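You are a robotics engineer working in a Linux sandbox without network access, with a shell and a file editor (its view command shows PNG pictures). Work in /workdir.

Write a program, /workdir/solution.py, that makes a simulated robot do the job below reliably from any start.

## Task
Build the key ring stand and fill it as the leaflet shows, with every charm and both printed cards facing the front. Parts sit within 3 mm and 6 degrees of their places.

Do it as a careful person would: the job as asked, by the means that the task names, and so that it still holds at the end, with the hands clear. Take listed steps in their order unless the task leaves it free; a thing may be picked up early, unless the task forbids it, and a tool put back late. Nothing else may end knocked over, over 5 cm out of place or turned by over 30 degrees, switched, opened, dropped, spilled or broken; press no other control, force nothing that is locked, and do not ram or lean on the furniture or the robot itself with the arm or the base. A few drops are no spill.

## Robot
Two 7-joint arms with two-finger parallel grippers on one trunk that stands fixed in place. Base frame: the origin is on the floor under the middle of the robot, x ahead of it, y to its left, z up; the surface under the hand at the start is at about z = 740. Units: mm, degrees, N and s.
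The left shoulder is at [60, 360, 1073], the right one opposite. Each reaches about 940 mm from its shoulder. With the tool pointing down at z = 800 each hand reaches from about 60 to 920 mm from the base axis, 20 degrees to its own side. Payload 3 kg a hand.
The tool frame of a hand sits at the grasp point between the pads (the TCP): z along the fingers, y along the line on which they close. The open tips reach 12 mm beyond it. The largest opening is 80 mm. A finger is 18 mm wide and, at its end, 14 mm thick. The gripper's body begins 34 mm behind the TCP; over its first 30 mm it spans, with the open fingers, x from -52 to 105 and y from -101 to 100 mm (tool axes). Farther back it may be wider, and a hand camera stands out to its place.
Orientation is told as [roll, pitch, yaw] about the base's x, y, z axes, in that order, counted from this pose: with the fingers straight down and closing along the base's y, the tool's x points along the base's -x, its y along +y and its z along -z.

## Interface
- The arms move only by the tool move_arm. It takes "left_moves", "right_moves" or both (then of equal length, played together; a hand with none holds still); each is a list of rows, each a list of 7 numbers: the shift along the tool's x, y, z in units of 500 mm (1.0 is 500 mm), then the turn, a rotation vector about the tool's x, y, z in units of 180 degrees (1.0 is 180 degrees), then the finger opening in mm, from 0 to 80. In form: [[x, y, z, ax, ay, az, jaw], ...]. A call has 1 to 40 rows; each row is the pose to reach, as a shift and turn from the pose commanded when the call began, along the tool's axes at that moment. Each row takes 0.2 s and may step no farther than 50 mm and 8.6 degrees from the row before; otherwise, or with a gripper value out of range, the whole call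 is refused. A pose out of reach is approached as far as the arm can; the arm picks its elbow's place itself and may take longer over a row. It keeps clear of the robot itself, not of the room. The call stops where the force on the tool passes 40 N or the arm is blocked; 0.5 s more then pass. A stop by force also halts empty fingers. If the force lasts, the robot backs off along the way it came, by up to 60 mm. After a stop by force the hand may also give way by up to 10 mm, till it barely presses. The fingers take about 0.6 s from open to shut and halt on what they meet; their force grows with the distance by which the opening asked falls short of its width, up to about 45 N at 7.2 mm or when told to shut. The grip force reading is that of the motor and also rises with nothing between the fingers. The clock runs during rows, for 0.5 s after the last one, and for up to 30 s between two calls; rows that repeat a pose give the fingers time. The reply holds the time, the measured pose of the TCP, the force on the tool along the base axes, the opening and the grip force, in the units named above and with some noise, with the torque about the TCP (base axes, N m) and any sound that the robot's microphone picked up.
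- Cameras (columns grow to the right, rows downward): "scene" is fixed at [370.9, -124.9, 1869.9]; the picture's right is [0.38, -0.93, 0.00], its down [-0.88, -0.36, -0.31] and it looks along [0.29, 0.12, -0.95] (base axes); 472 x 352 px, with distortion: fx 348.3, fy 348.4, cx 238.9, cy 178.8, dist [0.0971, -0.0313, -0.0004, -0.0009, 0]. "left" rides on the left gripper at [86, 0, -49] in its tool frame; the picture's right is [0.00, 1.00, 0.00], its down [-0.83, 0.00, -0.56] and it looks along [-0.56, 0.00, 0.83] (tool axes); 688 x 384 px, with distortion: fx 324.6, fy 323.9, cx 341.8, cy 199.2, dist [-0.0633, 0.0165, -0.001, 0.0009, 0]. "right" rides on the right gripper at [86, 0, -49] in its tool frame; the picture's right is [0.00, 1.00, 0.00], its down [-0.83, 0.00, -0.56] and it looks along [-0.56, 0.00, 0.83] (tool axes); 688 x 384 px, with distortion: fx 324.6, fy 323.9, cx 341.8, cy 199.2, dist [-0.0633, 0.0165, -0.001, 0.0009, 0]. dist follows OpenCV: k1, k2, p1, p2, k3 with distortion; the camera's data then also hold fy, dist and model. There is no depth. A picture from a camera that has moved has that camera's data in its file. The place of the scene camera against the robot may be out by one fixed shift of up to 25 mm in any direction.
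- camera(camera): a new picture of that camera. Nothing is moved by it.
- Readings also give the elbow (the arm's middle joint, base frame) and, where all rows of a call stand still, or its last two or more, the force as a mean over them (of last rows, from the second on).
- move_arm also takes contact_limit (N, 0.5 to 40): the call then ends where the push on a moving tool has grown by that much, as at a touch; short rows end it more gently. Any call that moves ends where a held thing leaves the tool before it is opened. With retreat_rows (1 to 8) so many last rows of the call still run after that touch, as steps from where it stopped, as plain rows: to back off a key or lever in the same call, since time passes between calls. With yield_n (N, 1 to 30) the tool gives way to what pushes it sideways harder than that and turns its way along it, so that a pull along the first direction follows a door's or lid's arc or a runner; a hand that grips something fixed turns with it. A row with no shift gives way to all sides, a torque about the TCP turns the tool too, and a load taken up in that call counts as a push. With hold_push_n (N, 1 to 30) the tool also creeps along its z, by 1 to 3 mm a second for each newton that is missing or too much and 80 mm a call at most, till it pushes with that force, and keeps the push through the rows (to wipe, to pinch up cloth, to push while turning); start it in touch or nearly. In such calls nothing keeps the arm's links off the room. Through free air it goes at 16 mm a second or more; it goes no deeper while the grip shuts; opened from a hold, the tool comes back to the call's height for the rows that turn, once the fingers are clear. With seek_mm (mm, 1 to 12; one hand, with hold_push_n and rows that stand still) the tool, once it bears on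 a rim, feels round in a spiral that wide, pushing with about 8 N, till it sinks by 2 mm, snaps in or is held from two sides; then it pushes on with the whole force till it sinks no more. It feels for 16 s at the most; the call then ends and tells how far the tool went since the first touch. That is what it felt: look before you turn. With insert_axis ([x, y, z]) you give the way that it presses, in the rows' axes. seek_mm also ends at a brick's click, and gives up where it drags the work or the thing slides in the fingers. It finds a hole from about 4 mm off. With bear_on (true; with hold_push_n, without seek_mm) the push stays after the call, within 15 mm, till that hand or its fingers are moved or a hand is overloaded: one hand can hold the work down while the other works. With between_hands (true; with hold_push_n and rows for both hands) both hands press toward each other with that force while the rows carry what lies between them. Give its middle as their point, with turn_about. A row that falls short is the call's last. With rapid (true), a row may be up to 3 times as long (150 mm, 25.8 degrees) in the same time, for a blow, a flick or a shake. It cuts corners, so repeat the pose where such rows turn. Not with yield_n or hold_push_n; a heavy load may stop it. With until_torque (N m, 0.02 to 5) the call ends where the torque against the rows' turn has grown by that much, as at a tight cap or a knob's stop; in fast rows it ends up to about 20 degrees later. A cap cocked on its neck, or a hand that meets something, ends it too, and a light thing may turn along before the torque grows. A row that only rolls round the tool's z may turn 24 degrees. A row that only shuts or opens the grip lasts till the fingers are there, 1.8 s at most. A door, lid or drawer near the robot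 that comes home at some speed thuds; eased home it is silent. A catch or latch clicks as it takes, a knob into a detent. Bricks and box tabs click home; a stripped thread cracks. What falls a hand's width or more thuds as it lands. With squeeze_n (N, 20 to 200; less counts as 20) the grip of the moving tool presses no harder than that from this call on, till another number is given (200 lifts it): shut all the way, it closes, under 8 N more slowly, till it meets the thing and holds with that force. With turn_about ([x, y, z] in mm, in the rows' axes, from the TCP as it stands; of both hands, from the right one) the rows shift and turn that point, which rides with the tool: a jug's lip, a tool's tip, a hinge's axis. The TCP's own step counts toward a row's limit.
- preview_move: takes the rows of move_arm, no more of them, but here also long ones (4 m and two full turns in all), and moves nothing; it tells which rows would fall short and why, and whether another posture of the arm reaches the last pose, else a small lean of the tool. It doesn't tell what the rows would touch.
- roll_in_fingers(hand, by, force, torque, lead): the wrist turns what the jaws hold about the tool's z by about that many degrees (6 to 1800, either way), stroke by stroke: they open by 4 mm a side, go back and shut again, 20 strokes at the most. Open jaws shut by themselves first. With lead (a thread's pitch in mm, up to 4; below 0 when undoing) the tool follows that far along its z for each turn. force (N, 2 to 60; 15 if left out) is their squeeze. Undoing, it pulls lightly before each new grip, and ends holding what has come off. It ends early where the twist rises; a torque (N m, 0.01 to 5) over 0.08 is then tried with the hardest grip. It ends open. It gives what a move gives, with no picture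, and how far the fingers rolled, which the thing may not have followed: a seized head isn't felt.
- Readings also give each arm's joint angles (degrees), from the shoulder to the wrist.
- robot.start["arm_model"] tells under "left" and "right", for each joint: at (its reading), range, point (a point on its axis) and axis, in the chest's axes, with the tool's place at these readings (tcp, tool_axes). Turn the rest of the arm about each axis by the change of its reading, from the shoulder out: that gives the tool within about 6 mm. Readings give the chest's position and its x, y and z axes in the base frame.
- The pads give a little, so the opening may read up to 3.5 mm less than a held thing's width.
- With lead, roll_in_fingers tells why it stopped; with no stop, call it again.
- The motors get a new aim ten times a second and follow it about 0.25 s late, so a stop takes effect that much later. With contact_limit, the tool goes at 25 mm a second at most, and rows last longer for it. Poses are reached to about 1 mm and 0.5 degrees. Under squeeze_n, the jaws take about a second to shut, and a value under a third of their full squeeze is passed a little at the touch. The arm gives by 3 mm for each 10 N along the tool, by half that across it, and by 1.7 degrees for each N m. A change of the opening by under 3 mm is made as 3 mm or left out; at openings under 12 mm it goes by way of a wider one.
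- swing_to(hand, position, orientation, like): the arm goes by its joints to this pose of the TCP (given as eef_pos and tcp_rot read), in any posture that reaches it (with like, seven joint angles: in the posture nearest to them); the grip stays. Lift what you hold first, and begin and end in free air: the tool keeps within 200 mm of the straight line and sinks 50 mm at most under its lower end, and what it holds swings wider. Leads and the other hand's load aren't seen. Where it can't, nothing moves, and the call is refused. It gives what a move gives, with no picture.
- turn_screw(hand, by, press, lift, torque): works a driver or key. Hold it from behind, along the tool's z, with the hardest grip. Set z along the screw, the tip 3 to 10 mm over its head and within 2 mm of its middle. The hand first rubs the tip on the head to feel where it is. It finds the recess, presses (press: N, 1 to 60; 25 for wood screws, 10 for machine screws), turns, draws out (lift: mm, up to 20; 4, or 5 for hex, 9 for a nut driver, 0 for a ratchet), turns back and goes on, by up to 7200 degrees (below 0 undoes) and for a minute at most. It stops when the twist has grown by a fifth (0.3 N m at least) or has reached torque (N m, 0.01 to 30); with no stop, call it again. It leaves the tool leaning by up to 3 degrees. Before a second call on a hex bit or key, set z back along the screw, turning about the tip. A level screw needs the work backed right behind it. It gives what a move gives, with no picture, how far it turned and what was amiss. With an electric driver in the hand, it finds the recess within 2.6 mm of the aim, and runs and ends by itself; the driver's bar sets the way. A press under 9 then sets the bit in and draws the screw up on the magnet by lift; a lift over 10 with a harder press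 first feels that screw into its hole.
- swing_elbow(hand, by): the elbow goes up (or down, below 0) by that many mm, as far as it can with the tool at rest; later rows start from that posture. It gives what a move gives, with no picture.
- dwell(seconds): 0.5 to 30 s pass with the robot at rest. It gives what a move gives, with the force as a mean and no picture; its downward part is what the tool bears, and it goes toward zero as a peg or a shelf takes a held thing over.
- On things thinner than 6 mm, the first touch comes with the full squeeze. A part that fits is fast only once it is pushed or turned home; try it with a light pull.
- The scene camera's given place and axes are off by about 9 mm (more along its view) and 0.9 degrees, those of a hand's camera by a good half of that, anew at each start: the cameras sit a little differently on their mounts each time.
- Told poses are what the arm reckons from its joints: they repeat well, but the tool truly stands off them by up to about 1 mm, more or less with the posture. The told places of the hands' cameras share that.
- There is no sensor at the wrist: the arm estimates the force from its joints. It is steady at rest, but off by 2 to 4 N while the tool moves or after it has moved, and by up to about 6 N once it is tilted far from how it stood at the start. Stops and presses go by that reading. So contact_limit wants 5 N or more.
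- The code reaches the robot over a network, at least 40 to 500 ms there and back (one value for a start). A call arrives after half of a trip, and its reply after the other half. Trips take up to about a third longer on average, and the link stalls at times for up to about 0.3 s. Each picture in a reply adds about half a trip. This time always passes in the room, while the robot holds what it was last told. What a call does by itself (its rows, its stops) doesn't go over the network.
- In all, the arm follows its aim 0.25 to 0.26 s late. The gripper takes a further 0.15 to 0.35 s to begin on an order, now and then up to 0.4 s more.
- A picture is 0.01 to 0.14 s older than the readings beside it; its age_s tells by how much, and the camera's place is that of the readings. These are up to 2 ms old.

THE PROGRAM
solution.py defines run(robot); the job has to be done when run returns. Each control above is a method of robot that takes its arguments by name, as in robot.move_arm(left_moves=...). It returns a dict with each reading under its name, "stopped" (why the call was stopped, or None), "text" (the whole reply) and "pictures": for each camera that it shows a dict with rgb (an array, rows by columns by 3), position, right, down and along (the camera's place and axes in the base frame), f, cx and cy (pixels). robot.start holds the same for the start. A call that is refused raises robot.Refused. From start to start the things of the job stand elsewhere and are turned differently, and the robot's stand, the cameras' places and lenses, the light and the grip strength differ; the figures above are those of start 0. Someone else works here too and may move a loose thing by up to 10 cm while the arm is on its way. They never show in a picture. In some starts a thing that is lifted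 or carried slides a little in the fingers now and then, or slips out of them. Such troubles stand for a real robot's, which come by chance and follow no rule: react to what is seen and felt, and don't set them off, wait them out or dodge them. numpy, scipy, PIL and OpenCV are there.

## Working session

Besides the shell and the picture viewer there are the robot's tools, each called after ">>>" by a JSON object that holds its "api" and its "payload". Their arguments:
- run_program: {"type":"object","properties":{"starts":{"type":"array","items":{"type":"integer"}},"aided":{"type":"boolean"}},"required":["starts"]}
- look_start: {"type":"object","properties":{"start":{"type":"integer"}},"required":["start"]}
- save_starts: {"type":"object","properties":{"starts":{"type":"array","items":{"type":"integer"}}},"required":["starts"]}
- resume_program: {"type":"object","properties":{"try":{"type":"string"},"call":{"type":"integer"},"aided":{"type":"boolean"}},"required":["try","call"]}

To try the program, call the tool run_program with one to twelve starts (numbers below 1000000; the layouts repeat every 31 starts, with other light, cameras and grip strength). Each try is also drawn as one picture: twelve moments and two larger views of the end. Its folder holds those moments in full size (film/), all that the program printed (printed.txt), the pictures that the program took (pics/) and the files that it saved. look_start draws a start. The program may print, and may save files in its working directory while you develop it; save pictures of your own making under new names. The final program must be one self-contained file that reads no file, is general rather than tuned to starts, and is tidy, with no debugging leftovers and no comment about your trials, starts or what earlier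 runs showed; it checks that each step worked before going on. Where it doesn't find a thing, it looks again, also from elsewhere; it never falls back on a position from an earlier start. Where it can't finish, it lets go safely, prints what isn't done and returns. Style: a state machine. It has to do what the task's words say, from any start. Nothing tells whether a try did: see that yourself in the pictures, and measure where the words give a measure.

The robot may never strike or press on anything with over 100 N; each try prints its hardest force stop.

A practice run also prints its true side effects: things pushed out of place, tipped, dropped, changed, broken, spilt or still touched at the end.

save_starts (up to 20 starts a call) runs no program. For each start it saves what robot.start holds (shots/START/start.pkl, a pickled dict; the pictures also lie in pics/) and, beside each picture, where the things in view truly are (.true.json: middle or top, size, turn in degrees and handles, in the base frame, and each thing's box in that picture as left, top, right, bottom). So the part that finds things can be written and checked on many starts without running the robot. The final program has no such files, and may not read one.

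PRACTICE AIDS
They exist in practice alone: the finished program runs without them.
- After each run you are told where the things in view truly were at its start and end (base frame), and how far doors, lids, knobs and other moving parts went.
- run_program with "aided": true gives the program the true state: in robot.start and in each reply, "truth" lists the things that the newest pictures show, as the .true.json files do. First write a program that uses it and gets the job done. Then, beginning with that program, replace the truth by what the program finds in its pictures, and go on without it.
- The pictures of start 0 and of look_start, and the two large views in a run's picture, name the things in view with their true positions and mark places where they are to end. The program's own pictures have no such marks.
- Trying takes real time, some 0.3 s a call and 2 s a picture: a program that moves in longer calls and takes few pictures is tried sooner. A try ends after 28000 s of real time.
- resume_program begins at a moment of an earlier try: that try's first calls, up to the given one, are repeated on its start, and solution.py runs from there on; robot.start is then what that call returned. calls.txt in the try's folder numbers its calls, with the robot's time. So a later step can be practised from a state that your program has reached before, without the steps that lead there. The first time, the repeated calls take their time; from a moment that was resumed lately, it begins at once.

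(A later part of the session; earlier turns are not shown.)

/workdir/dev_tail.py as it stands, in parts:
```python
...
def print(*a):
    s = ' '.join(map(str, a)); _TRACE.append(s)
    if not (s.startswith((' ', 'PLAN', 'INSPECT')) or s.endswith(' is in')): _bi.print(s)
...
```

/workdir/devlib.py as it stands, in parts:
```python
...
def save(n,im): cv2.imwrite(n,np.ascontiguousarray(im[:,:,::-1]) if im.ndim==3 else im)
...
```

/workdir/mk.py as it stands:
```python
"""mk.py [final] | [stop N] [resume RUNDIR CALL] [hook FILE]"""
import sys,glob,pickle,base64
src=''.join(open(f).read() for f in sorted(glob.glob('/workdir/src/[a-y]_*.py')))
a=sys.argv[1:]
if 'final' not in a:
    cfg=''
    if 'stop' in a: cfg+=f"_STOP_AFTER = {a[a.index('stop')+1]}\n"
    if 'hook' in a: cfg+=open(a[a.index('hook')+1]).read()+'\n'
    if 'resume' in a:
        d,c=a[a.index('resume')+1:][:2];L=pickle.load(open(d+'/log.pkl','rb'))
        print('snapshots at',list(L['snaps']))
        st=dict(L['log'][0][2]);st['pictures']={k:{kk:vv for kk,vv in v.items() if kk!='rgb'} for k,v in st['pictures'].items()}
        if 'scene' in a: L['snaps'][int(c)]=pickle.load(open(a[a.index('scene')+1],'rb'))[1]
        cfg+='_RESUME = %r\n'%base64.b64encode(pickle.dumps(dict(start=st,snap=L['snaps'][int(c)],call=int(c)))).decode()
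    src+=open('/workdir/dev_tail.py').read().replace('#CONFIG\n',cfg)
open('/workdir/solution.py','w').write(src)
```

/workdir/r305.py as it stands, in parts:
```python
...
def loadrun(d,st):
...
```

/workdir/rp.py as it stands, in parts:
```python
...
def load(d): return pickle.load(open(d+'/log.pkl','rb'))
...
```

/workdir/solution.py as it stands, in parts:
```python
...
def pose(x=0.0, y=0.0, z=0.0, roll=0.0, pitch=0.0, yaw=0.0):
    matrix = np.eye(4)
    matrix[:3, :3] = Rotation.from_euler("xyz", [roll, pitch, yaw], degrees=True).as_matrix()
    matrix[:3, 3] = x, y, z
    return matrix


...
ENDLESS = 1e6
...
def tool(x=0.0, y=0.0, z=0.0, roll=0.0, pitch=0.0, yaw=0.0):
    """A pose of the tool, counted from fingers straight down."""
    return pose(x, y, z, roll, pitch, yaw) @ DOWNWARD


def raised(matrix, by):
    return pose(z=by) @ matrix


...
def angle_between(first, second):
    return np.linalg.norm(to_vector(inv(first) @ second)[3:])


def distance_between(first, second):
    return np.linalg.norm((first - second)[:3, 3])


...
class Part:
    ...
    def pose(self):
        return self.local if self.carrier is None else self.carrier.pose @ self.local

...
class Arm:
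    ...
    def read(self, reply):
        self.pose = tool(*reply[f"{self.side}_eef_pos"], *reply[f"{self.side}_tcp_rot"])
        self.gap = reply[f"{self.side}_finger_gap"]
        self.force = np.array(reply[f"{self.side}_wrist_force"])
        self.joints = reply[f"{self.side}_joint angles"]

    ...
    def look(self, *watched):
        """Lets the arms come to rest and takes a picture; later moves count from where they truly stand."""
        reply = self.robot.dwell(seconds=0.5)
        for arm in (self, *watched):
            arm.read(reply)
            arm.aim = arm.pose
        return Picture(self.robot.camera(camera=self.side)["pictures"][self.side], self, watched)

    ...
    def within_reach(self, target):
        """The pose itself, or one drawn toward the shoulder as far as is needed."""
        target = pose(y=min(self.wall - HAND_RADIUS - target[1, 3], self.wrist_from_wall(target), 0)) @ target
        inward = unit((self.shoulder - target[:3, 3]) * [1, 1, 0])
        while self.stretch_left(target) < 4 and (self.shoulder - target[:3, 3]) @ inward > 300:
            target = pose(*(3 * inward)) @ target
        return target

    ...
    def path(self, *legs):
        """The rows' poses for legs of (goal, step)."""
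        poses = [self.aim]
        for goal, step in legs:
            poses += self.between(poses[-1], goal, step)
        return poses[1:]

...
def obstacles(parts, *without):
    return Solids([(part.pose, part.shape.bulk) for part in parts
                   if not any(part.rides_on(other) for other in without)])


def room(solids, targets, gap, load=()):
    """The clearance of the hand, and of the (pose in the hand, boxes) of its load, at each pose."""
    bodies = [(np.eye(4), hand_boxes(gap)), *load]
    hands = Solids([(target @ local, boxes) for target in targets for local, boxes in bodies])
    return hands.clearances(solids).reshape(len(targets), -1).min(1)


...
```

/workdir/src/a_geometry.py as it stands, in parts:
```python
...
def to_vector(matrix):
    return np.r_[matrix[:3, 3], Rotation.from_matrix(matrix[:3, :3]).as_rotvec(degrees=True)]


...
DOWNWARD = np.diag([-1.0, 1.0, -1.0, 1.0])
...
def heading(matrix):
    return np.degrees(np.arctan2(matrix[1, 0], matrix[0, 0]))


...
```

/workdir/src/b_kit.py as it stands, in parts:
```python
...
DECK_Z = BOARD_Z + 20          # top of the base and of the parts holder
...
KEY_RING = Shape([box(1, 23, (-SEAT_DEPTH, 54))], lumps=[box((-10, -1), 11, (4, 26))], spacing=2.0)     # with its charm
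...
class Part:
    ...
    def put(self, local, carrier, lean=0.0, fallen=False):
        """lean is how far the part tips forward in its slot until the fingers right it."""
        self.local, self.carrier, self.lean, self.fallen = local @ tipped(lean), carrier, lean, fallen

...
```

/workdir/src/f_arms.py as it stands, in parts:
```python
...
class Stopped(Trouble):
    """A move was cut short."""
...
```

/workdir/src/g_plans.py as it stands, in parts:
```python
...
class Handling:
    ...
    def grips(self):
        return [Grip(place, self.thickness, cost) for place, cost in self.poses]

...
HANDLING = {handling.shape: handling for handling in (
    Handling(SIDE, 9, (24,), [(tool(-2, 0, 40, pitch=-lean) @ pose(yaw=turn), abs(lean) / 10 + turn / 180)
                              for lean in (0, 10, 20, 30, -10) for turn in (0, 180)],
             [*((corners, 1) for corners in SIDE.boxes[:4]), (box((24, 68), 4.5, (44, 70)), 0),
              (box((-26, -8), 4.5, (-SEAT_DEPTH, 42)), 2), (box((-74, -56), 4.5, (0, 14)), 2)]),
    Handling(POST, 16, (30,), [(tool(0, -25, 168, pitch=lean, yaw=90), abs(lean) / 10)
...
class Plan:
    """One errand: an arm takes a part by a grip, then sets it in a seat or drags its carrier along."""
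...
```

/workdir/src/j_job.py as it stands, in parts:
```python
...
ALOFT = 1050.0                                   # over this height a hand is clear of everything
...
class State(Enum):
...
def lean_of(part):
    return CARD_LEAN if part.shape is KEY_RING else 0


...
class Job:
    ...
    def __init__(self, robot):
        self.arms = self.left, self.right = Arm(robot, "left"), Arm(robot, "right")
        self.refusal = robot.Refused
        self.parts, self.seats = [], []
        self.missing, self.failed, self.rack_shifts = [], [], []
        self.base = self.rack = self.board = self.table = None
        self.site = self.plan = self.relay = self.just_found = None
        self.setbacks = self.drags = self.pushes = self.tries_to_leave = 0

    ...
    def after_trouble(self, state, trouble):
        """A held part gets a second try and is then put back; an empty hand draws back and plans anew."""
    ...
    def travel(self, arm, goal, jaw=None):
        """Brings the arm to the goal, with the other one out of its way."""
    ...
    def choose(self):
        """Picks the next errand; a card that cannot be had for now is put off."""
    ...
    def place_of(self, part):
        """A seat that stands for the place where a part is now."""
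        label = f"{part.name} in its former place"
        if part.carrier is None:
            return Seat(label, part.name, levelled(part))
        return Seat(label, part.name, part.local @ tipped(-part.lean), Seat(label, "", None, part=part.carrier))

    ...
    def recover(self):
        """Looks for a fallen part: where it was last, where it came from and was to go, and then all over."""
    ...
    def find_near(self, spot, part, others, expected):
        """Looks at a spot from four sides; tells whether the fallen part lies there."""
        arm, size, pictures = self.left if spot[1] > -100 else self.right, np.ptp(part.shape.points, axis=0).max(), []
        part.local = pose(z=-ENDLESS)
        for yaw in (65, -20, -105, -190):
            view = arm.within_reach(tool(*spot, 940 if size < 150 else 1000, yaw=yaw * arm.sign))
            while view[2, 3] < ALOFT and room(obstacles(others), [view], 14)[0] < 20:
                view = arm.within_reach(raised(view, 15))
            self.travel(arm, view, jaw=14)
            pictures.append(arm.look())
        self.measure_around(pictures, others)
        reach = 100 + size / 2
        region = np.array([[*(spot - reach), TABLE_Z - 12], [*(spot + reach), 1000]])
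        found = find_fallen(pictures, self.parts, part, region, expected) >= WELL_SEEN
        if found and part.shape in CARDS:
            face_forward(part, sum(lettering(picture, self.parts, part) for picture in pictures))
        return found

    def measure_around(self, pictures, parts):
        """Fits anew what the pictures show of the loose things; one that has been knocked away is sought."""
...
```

View /workdir/v/x.png

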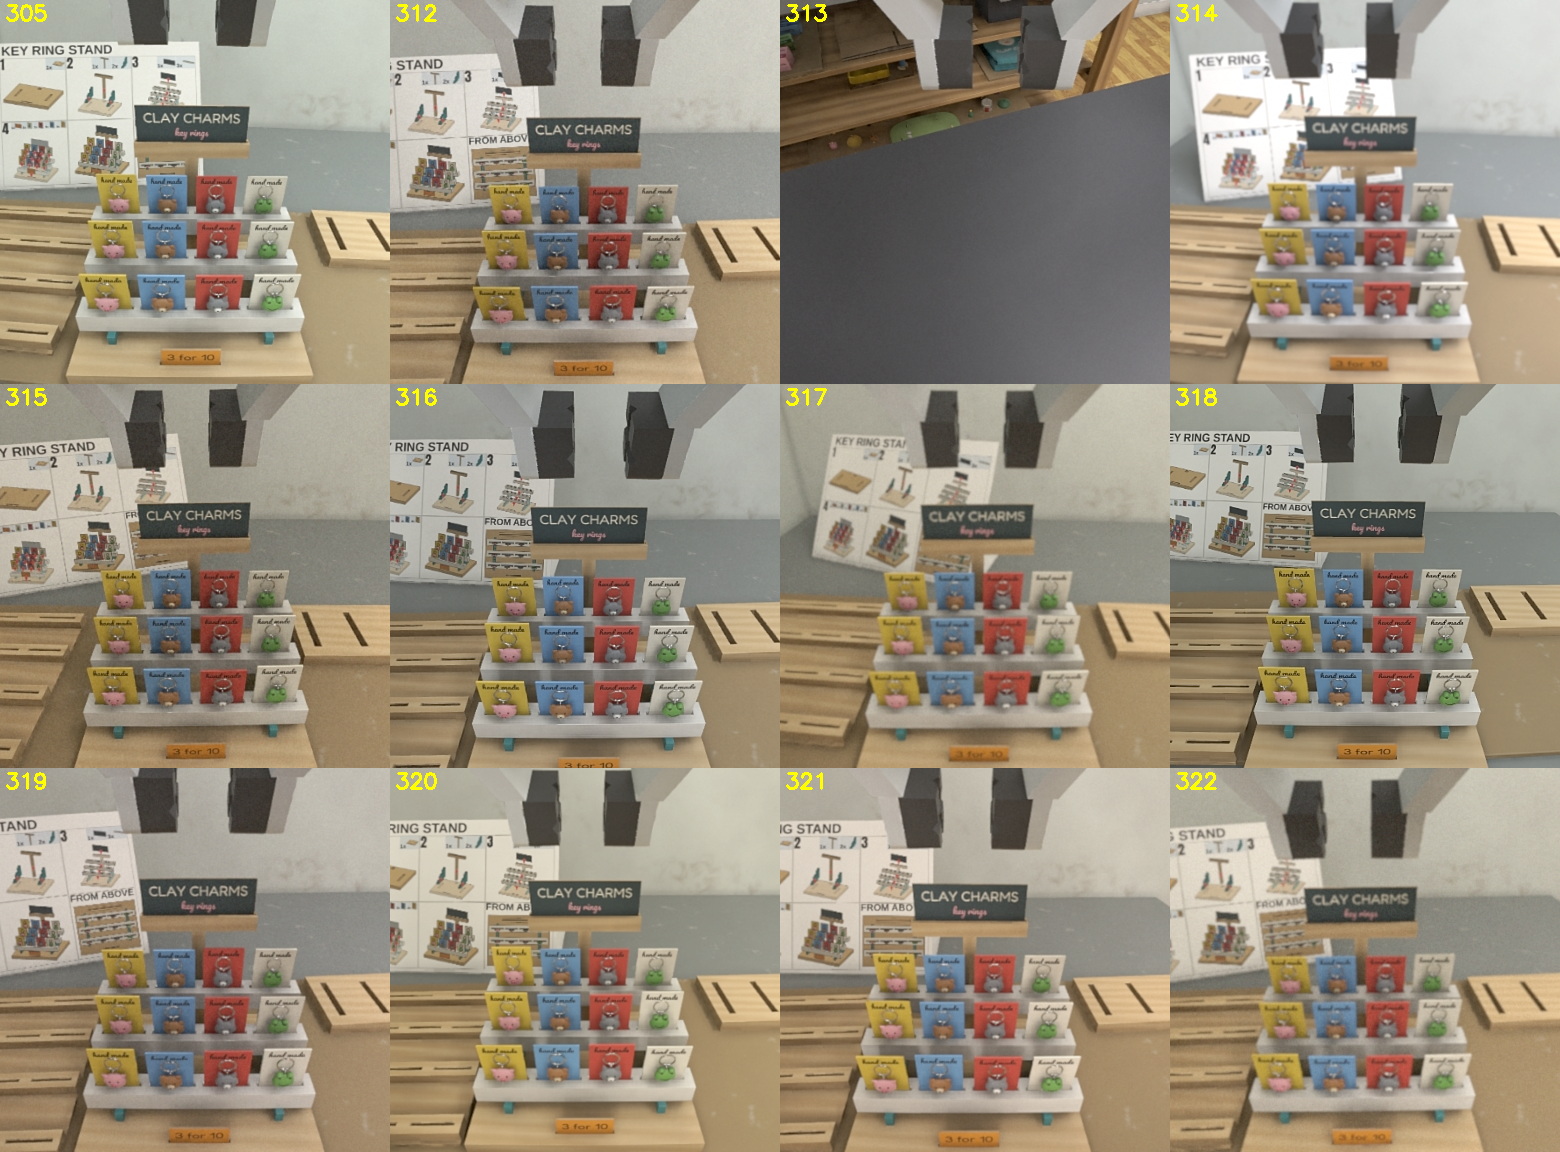

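View /workdir/runs/056_start313/film.png

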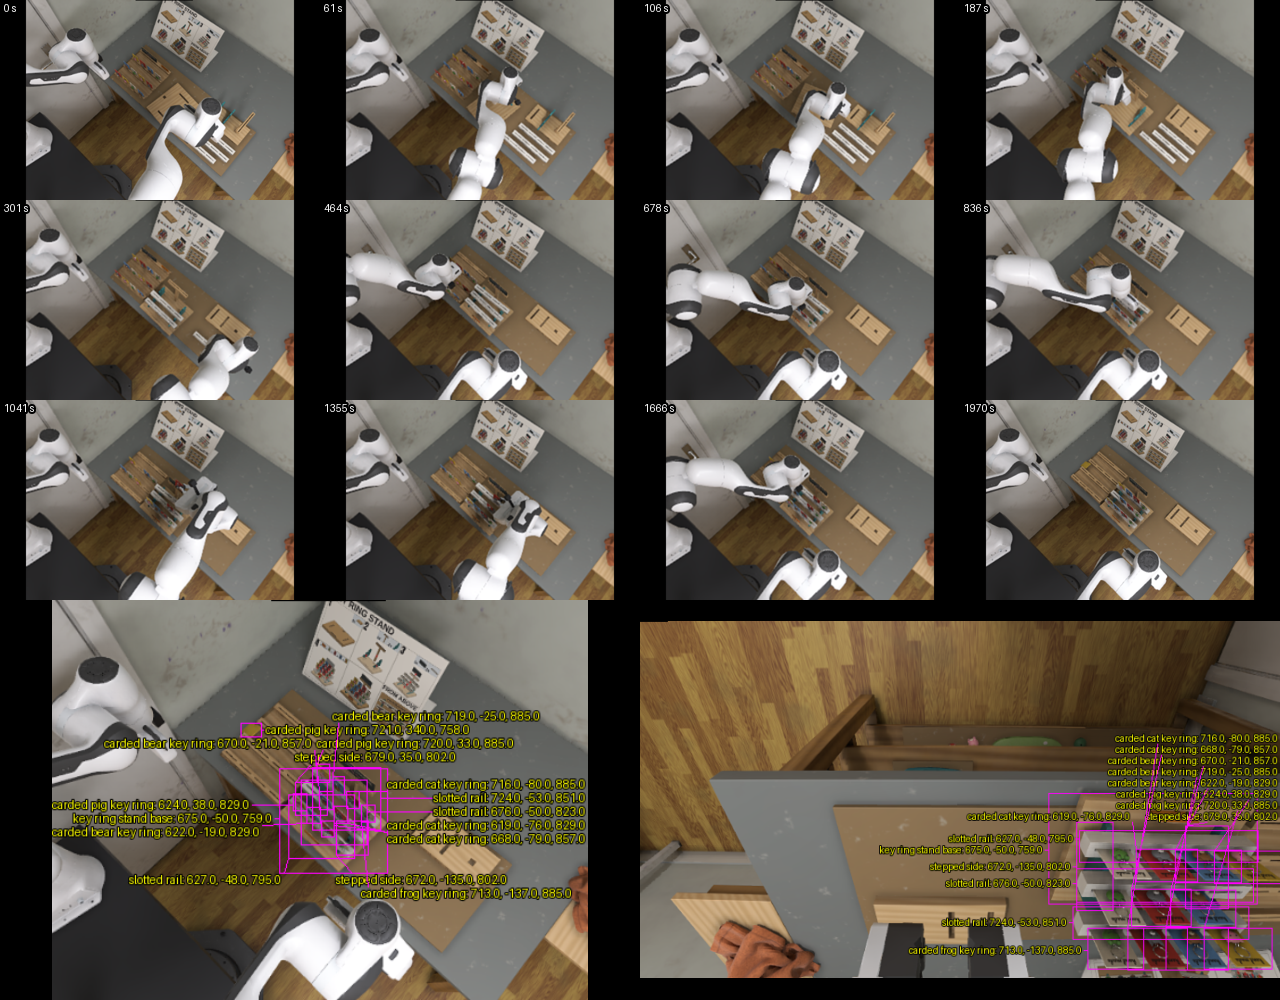

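```bash
cd /workdir; python - <<'E'
import numpy as np,cv2,json
from PIL import Image
d='runs/056_start313/pics/'
names=['1121_left','1130_left','1133_left','1140_left','1143_left','1147_left','1150_left','1153_left','1159_left','1164_left','1167_left','1176_left']
ims=[]
for n in names:
    j=json.load(open(d+n+'.json'));a,dn=np.array(j['along']),np.array(j['down'])
    z=.83*a-.56*dn;x=-.56*a-.83*dn
    print(n,(np.array(j['position'])-86*x+49*z).round(0),z.round(2),x.round(2))
    im=np.ascontiguousarray(np.array(Image.open(d+n+'.png').convert('RGB'))[::-1,::-1])
    im=cv2.resize(im,(430,240))
    cv2.putText(im,n,(5,20),0,.7,(255,255,0),2);ims.append(im)
Image.fromarray(np.vstack([np.hstack(ims[i:i+3]) for i in range(0,len(ims),3)])).save('v/x.png')
E
tail -62 runs/056_start313/calls.txt | tr '\n' ';'; grep -n "KIT_AREA =" solution.py
```

```text
1121_left [726.  43. 943.] [ 0.   -0.01 -1.  ] [ 0.04  1.   -0.01]
1130_left [ 504.  -42. 1014.] [ 0.42 -0.02 -0.91] [-0.91  0.05 -0.42]
1133_left [759. 327. 853.] [ 0.   -0.01 -1.  ] [ 0.01  1.   -0.01]
1140_left [760. 224. 940.] [ 0.  0. -1.] [-0.42 -0.91 -0.  ]
1143_left [760. 223. 940.] [ 0. -0. -1.] [-0.94  0.35 -0.  ]
1147_left [760. 223. 940.] [-0.01 -0.01 -1.  ] [ 0.26  0.97 -0.01]
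1150_left [760. 223. 940.] [-0.  0. -1.] [ 0.99 -0.18 -0.  ]
1153_left [708. 241. 805.] [-0.01 -0.   -1.  ] [ 1.   -0.02 -0.01]
1159_left [712. 354. 941.] [ 0.  0. -1.] [-0.42 -0.91 -0.  ]
1164_left [711. 355. 940.] [ 0. -0. -1.] [-0.94  0.34 -0.01]
1167_left [712. 354. 941.] [-0.01 -0.   -1.  ] [ 0.26  0.97 -0.  ]
1176_left [ -0.   0. 941.] [-0. -0. -1.] [-0.94  0.34  0.  ]
1066 1847.0 s dwell;1067 1847.1 s camera;1068 1850.1 s move_arm;1069 1851.1 s dwell;1070 1851.2 s camera;1071 1867.6 s move_arm;1072 1868.7 s dwell;1073 1868.7 s camera;1074 1871.3 s move_arm;1075 1874.3 s move_arm;1076 1875.6 s move_arm;1077 1882.6 s move_arm;1078 1883.7 s dwell;1079 1883.7 s camera;1080 1886.3 s move_arm;1081 1888.7 s swing_to;1082 1891.0 s move_arm;1083 1892.0 s dwell;1084 1892.1 s camera;1085 1895.1 s move_arm;1086 1896.2 s dwell;1087 1896.2 s camera;1088 1899.1 s move_arm;1089 1900.1 s swing_elbow;1090 1901.0 s swing_elbow;1091 1905.7 s move_arm;1092 1906.7 s dwell;1093 1906.8 s camera;1094 1914.6 s move_arm;1095 1915.6 s dwell;1096 1915.7 s camera;1097 1919.8 s move_arm;1098 1921.7 s swing_to;1099 1925.5 s move_arm;1100 1926.4 s swing_elbow;1101 1927.4 s swing_elbow;1102 1930.6 s move_arm;1103 1932.5 s swing_to;1104 1936.7 s move_arm;1105 1937.5 s swing_elbow;1106 1938.4 s swing_elbow;1107 1940.3 s move_arm;1108 1941.2 s swing_elbow;1109 1942.1 s swing_elbow;1110 1944.7 s swing_to;1111 1945.5 s swing_to;1112 1948.9 s move_arm;1113 1949.8 s swing_elbow;1114 1950.6 s swing_elbow;1115 1952.9 s move_arm;1116 1953.8 s swing_elbow;1117 1954.7 s swing_elbow;1118 1957.2 s swing_to;1119 1957.9 s swing_to;1120 1962.2 s move_arm;1121 1963.1 s swing_elbow;1122 1963.9 s swing_elbow;1123 1965.0 s move_arm;1124 1965.9 s swing_elbow;1125 1966.8 s swing_elbow;1126 1969.4 s swing_to;1127 1970.2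 s swing_to;466:KIT_AREA = np.array([[490.0, -560.0], [900.0, 520.0]])     # where the middle of a thing may lie
```

View /workdir/v/x.png

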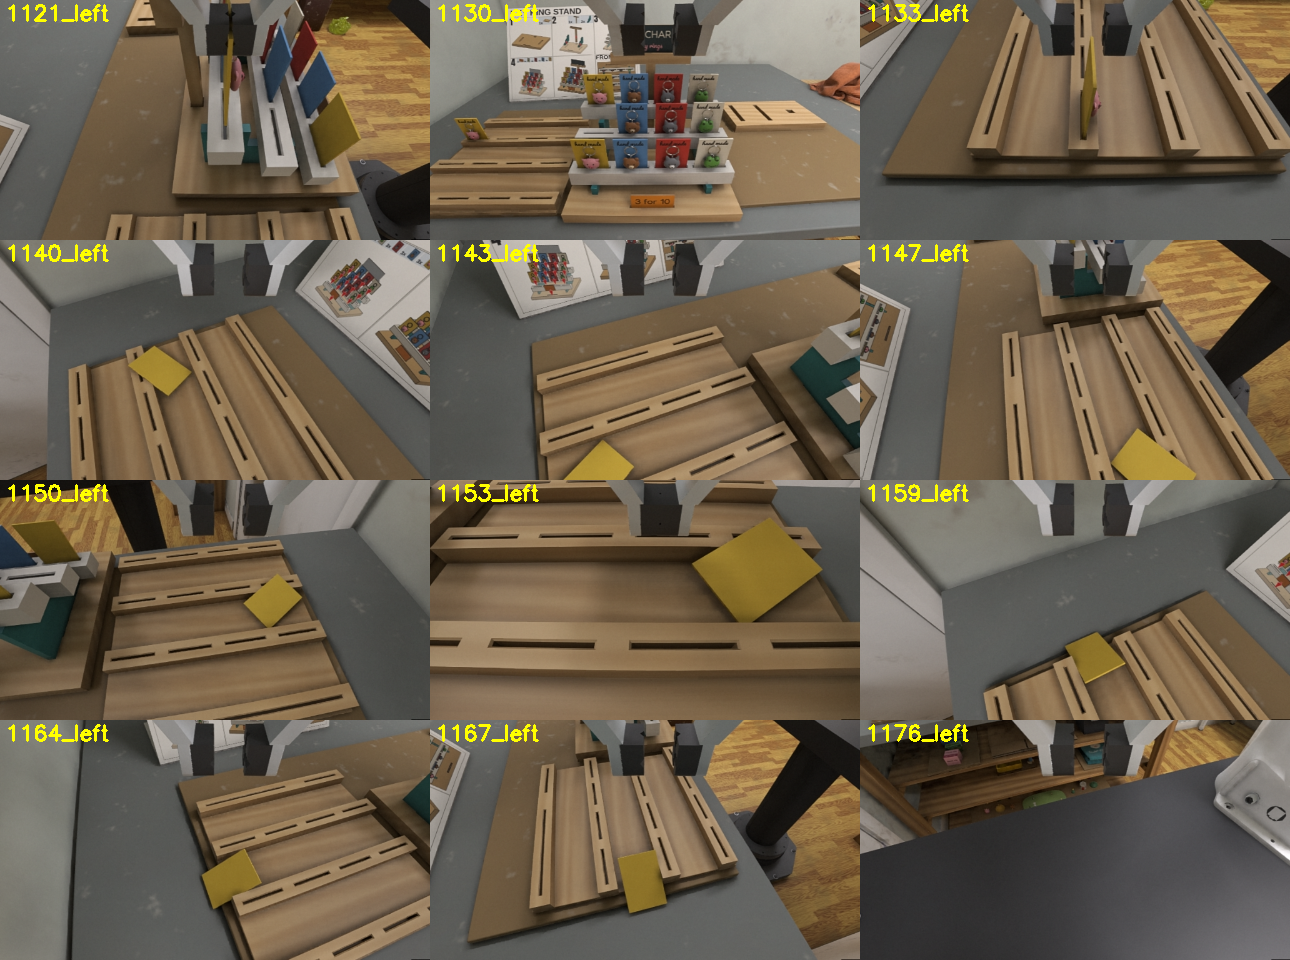

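```bash
cd /workdir; cp -r src src_bak_056; python - <<'E'
p='src/j_job.py';s=open(p).read()
old=s[s.index('        part.local = pose(z=-ENDLESS)\n'):s.index('        self.measure_around(pictures, others)\n')]
new='''        part.local = pose(*spot, -ENDLESS)
        for yaw in (65, -20, -105, -190):
            view = arm.within_reach(tool(*spot, 940 if size < 150 else 1000, yaw=yaw * arm.sign))
            while view[2, 3] < ALOFT and room(obstacles(others), [view], 14)[0] < 20:
                view = arm.within_reach(raised(view, 15))
            if not any(distance_between(view, other) < 100 and angle_between(view, other) < 20 for other in self.barred):
                self.barred.append(view)
                self.travel(arm, view, jaw=14)
                self.barred.pop()
                pictures.append(arm.look())
        if len(pictures) < 2:
            return False
'''.replace("for other in self.barred):","for other in self.barred):").replace("distance_between(view, other) < 100 and angle_between(view, other) < 20 for other in","distance_between(view, bad) < 100 and angle_between(view, bad) < 20 for bad in")
s=s.replace(old,new)
s=s.replace('''        """Looks at a spot from four sides; tells whether the fallen part lies there."""''','''        """Looks at a spot from four sides, less those where the arm was stopped; tells whether the part lies there."""''')
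old="        self.missing, self.failed, self.rack_shifts = [], [], []\n";assert old in s
s=s.replace(old,"        self.missing, self.failed, self.rack_shifts, self.barred = [], [], [], []\n")
open(p,'w').write(s)
E
python mk.py final; diff sol_056.py solution.py; awk 'length>120' solution.py | wc -l
for s in 054_start307 054_start303 056_start320 056_start322; do python - <<E
import glob,os
t=[os.path.getmtime(f) for f in glob.glob('runs/$s/pics/*.png')];print('$s',round((max(t)-min(t))/60,1))
E
done
```

```text
1557c1557
<         self.missing, self.failed, self.rack_shifts = [], [], []
---
>         self.missing, self.failed, self.rack_shifts, self.barred = [], [], [], []
2150c2150
<         """Looks at a spot from four sides; tells whether the fallen part lies there."""
---
>         """Looks at a spot from four sides, less those where the arm was stopped; tells whether the part lies there."""
2152c2152
<         part.local = pose(z=-ENDLESS)
---
>         part.local = pose(*spot, -ENDLESS)
2157,2158c2157,2163
<             self.travel(arm, view, jaw=14)
<             pictures.append(arm.look())
---
>             if not any(distance_between(view, bad) < 100 and angle_between(view, bad) < 20 for bad in self.barred):
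>                 self.barred.append(view)
>                 self.travel(arm, view, jaw=14)
>                 self.barred.pop()
>                 pictures.append(arm.look())
>         if len(pictures) < 2:
>             return False
0
054_start307 0.0
054_start303 0.0
056_start320 0.0
056_start322 0.0
```

>>> {"api": "save_starts", "payload": {"starts": [313]}}

```text
shots/313: start.pkl, pics/000_scene.true.json, pics/000_right.true.json, pics/000_left.true.json
```

```bash
cd /workdir; cat > r313.py <<'E'
from r305 import *
job,pic,nums=loadrun('runs/056_start313',313)
job.base.local=pose(675,-50,DECK_Z,yaw=-2)
part=max((p for p in job.parts if p.name=='yellow'),key=lambda p:p.pose[1,3]);used=[part]
for seat in job.seats:
    if seat.label=='yellow key ring in row 2': goal=seat;continue
    c=[p for p in job.parts if p.name==seat.wants and p not in used][0];used.append(c)
    c.put(seat.local,seat.host.part,lean_of(c));seat.part=c
part.origin=job.place_of(part)
P=[pic(n) for n in (1159,1164,1167)];job.rack.local=pose(0,11)@job.rack.local
part.put(pose(712,354,760,pitch=90),None,fallen=True)
arm=job.left
job.plan=Plan(arm,part,HANDLING[KEY_RING].grips[0],14,0,goal)
at={}
def travel(a,view,jaw=None):
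    yaw=round(heading(view@DOWNWARD));print('travel',view[:3,3].round(0),yaw)
    if abs(yaw)>160: raise Stopped('the arm was blocked')
    at['n']={65:1159,-20:1164,-105:1167}[yaw]
job.travel=travel;arm.look=lambda *w:pic(at['n'])
for a in job.arms: a.lift_elbow=lambda:None
state=State.RECOVER
for k in range(3):
    try: state=job.recover()
    except Trouble as t: state=job.after_trouble(state,t)
    print(state,to_vector(part.pose),part.middle,len(job.barred),flush=True)
    if state is not State.RECOVER: break
for a in job.arms: a.pose=a.aim=a.rest
print(job.choose(),type(job.plan).__name__,job.plan.arm.side,to_vector(job.plan.taking))
E
time timeout 100 python r313.py
```

```text
travel [733. 354. 940.] 65
travel [733. 354. 940.] -20
travel [733. 354. 940.] -105
travel [733. 354. 940.] 170
recover: the arm was blocked
State.RECOVER [     733.      354. -1000000.        0.        0.        0.] [    733.     354. -999979.] 1
travel [733. 354. 940.] 65
travel [733. 354. 940.] -20
travel [733. 354. 940.] -105
State.CHOOSE [719.59 360.28 750.68  44.67 -44.74  81.52] [719.54 342.59 762.  ] 1
State.PICK_UP Plan left [ 719.62  353.68  815.59 -166.6     0.28   -0.03]
real	0m25.365s
user	0m30.371s
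sys	0m1.318s
```

>>> {"api": "run_program", "payload": {"starts": [307]}}

```text
start 307: the program ran to its end; ended at 739 s after 484 calls; force stops 0; side effects: none; picture: runs/058_start307/film.png
truly, at the start (base frame, mm): key ring stand base middle [735.0, -26.0, 759.0], turned -90.0 degrees; stepped side middle [794.0, -226.0, 802.0], turned -90.0 degrees; stepped side middle [794.0, -296.0, 802.0], turned -90.0 degrees; slotted rail middle [571.0, -320.0, 761.0], turned -90.0 degrees; slotted rail middle [628.0, -320.0, 761.0], turned -90.0 degrees; slotted rail middle [685.0, -320.0, 761.0], turned -90.0 degrees; carded pig key ring middle [660.0, 243.0, 791.0], turned -90.0 degrees; carded pig key ring middle [585.0, 307.0, 791.0], turned -90.0 degrees; carded pig key ring middle [735.0, 370.0, 791.0], turned -90.0 degrees; carded bear key ring middle [584.0, 179.0, 791.0], turned -90.0 degrees; carded bear key ring middle [735.0, 242.0, 791.0], turned -90.0 degrees; carded bear key ring middle [660.0, 371.0, 791.0], turned -90.0 degrees; carded cat key ring middle [585.0, 371.0, 791.0], turned -90.0 degrees; carded cat key ring middle [660.0, 179.0, 791.0], turned -90.0 degrees; carded cat key ring middle [735.0, 306.0, 791.0], turned -90.0 degrees; carded frog key ring middle [660.0, 307.0, 791.0], turned -90.0 degrees
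truly, at the end (base frame, mm): key ring stand base middle [665.0, 0.0, 759.0], turned -92.0 degrees; stepped side middle [662.0, -85.0, 802.0], turned -92.0 degrees; stepped side middle [668.0, 84.0, 802.0], turned -92.0 degrees; slotted rail middle [617.0, 1.0, 795.0], turned -92.0 degrees; slotted rail middle [665.0, 0.0, 823.0], turned -92.0 degrees; slotted rail middle [713.0, -2.0, 851.0], turned -92.0 degrees; carded pig key ring middle [712.0, 84.0, 885.0], turned -92.0 degrees; carded pig key ring middle [614.0, 88.0, 829.0], turned -92.0 degrees; carded pig key ring middle [662.0, 86.0, 857.0], turned -92.0 degrees; carded bear key ring middle [612.0, 30.0, 829.0], turned -92.0 degrees; carded bear key ring middle [709.0, 26.0, 885.0], turned -92.0 degrees; carded bear key ring middle [660.0, 29.0, 857.0], turned -92.0 degrees; carded cat key ring middle [609.0, -26.0, 829.0], turned -92.0 degrees; carded cat key ring middle [657.0, -29.0, 857.0], turned -92.0 degrees; carded cat key ring middle [705.0, -30.0, 885.0], turned -92.0 degrees; carded frog key ring middle [704.0, -87.0, 885.0], turned -92.0 degrees
right side is in
post is in
left side is in
rail 1 is in
rail 2 is in
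rail 3 is in
sign is in
price card is in
white key ring in row 1 is in
red key ring in row 1 is in
yellow key ring in row 1 is in
blue key ring in row 1 is in
red key ring in row 2 is in
red key ring in row 3 is in
white key ring in row 3 is in
white key ring in row 2 is in
blue key ring in row 2 is in
blue key ring in row 3 is in
yellow key ring in row 3 is in
yellow key ring in row 2 is in
the stand is built and filled
```

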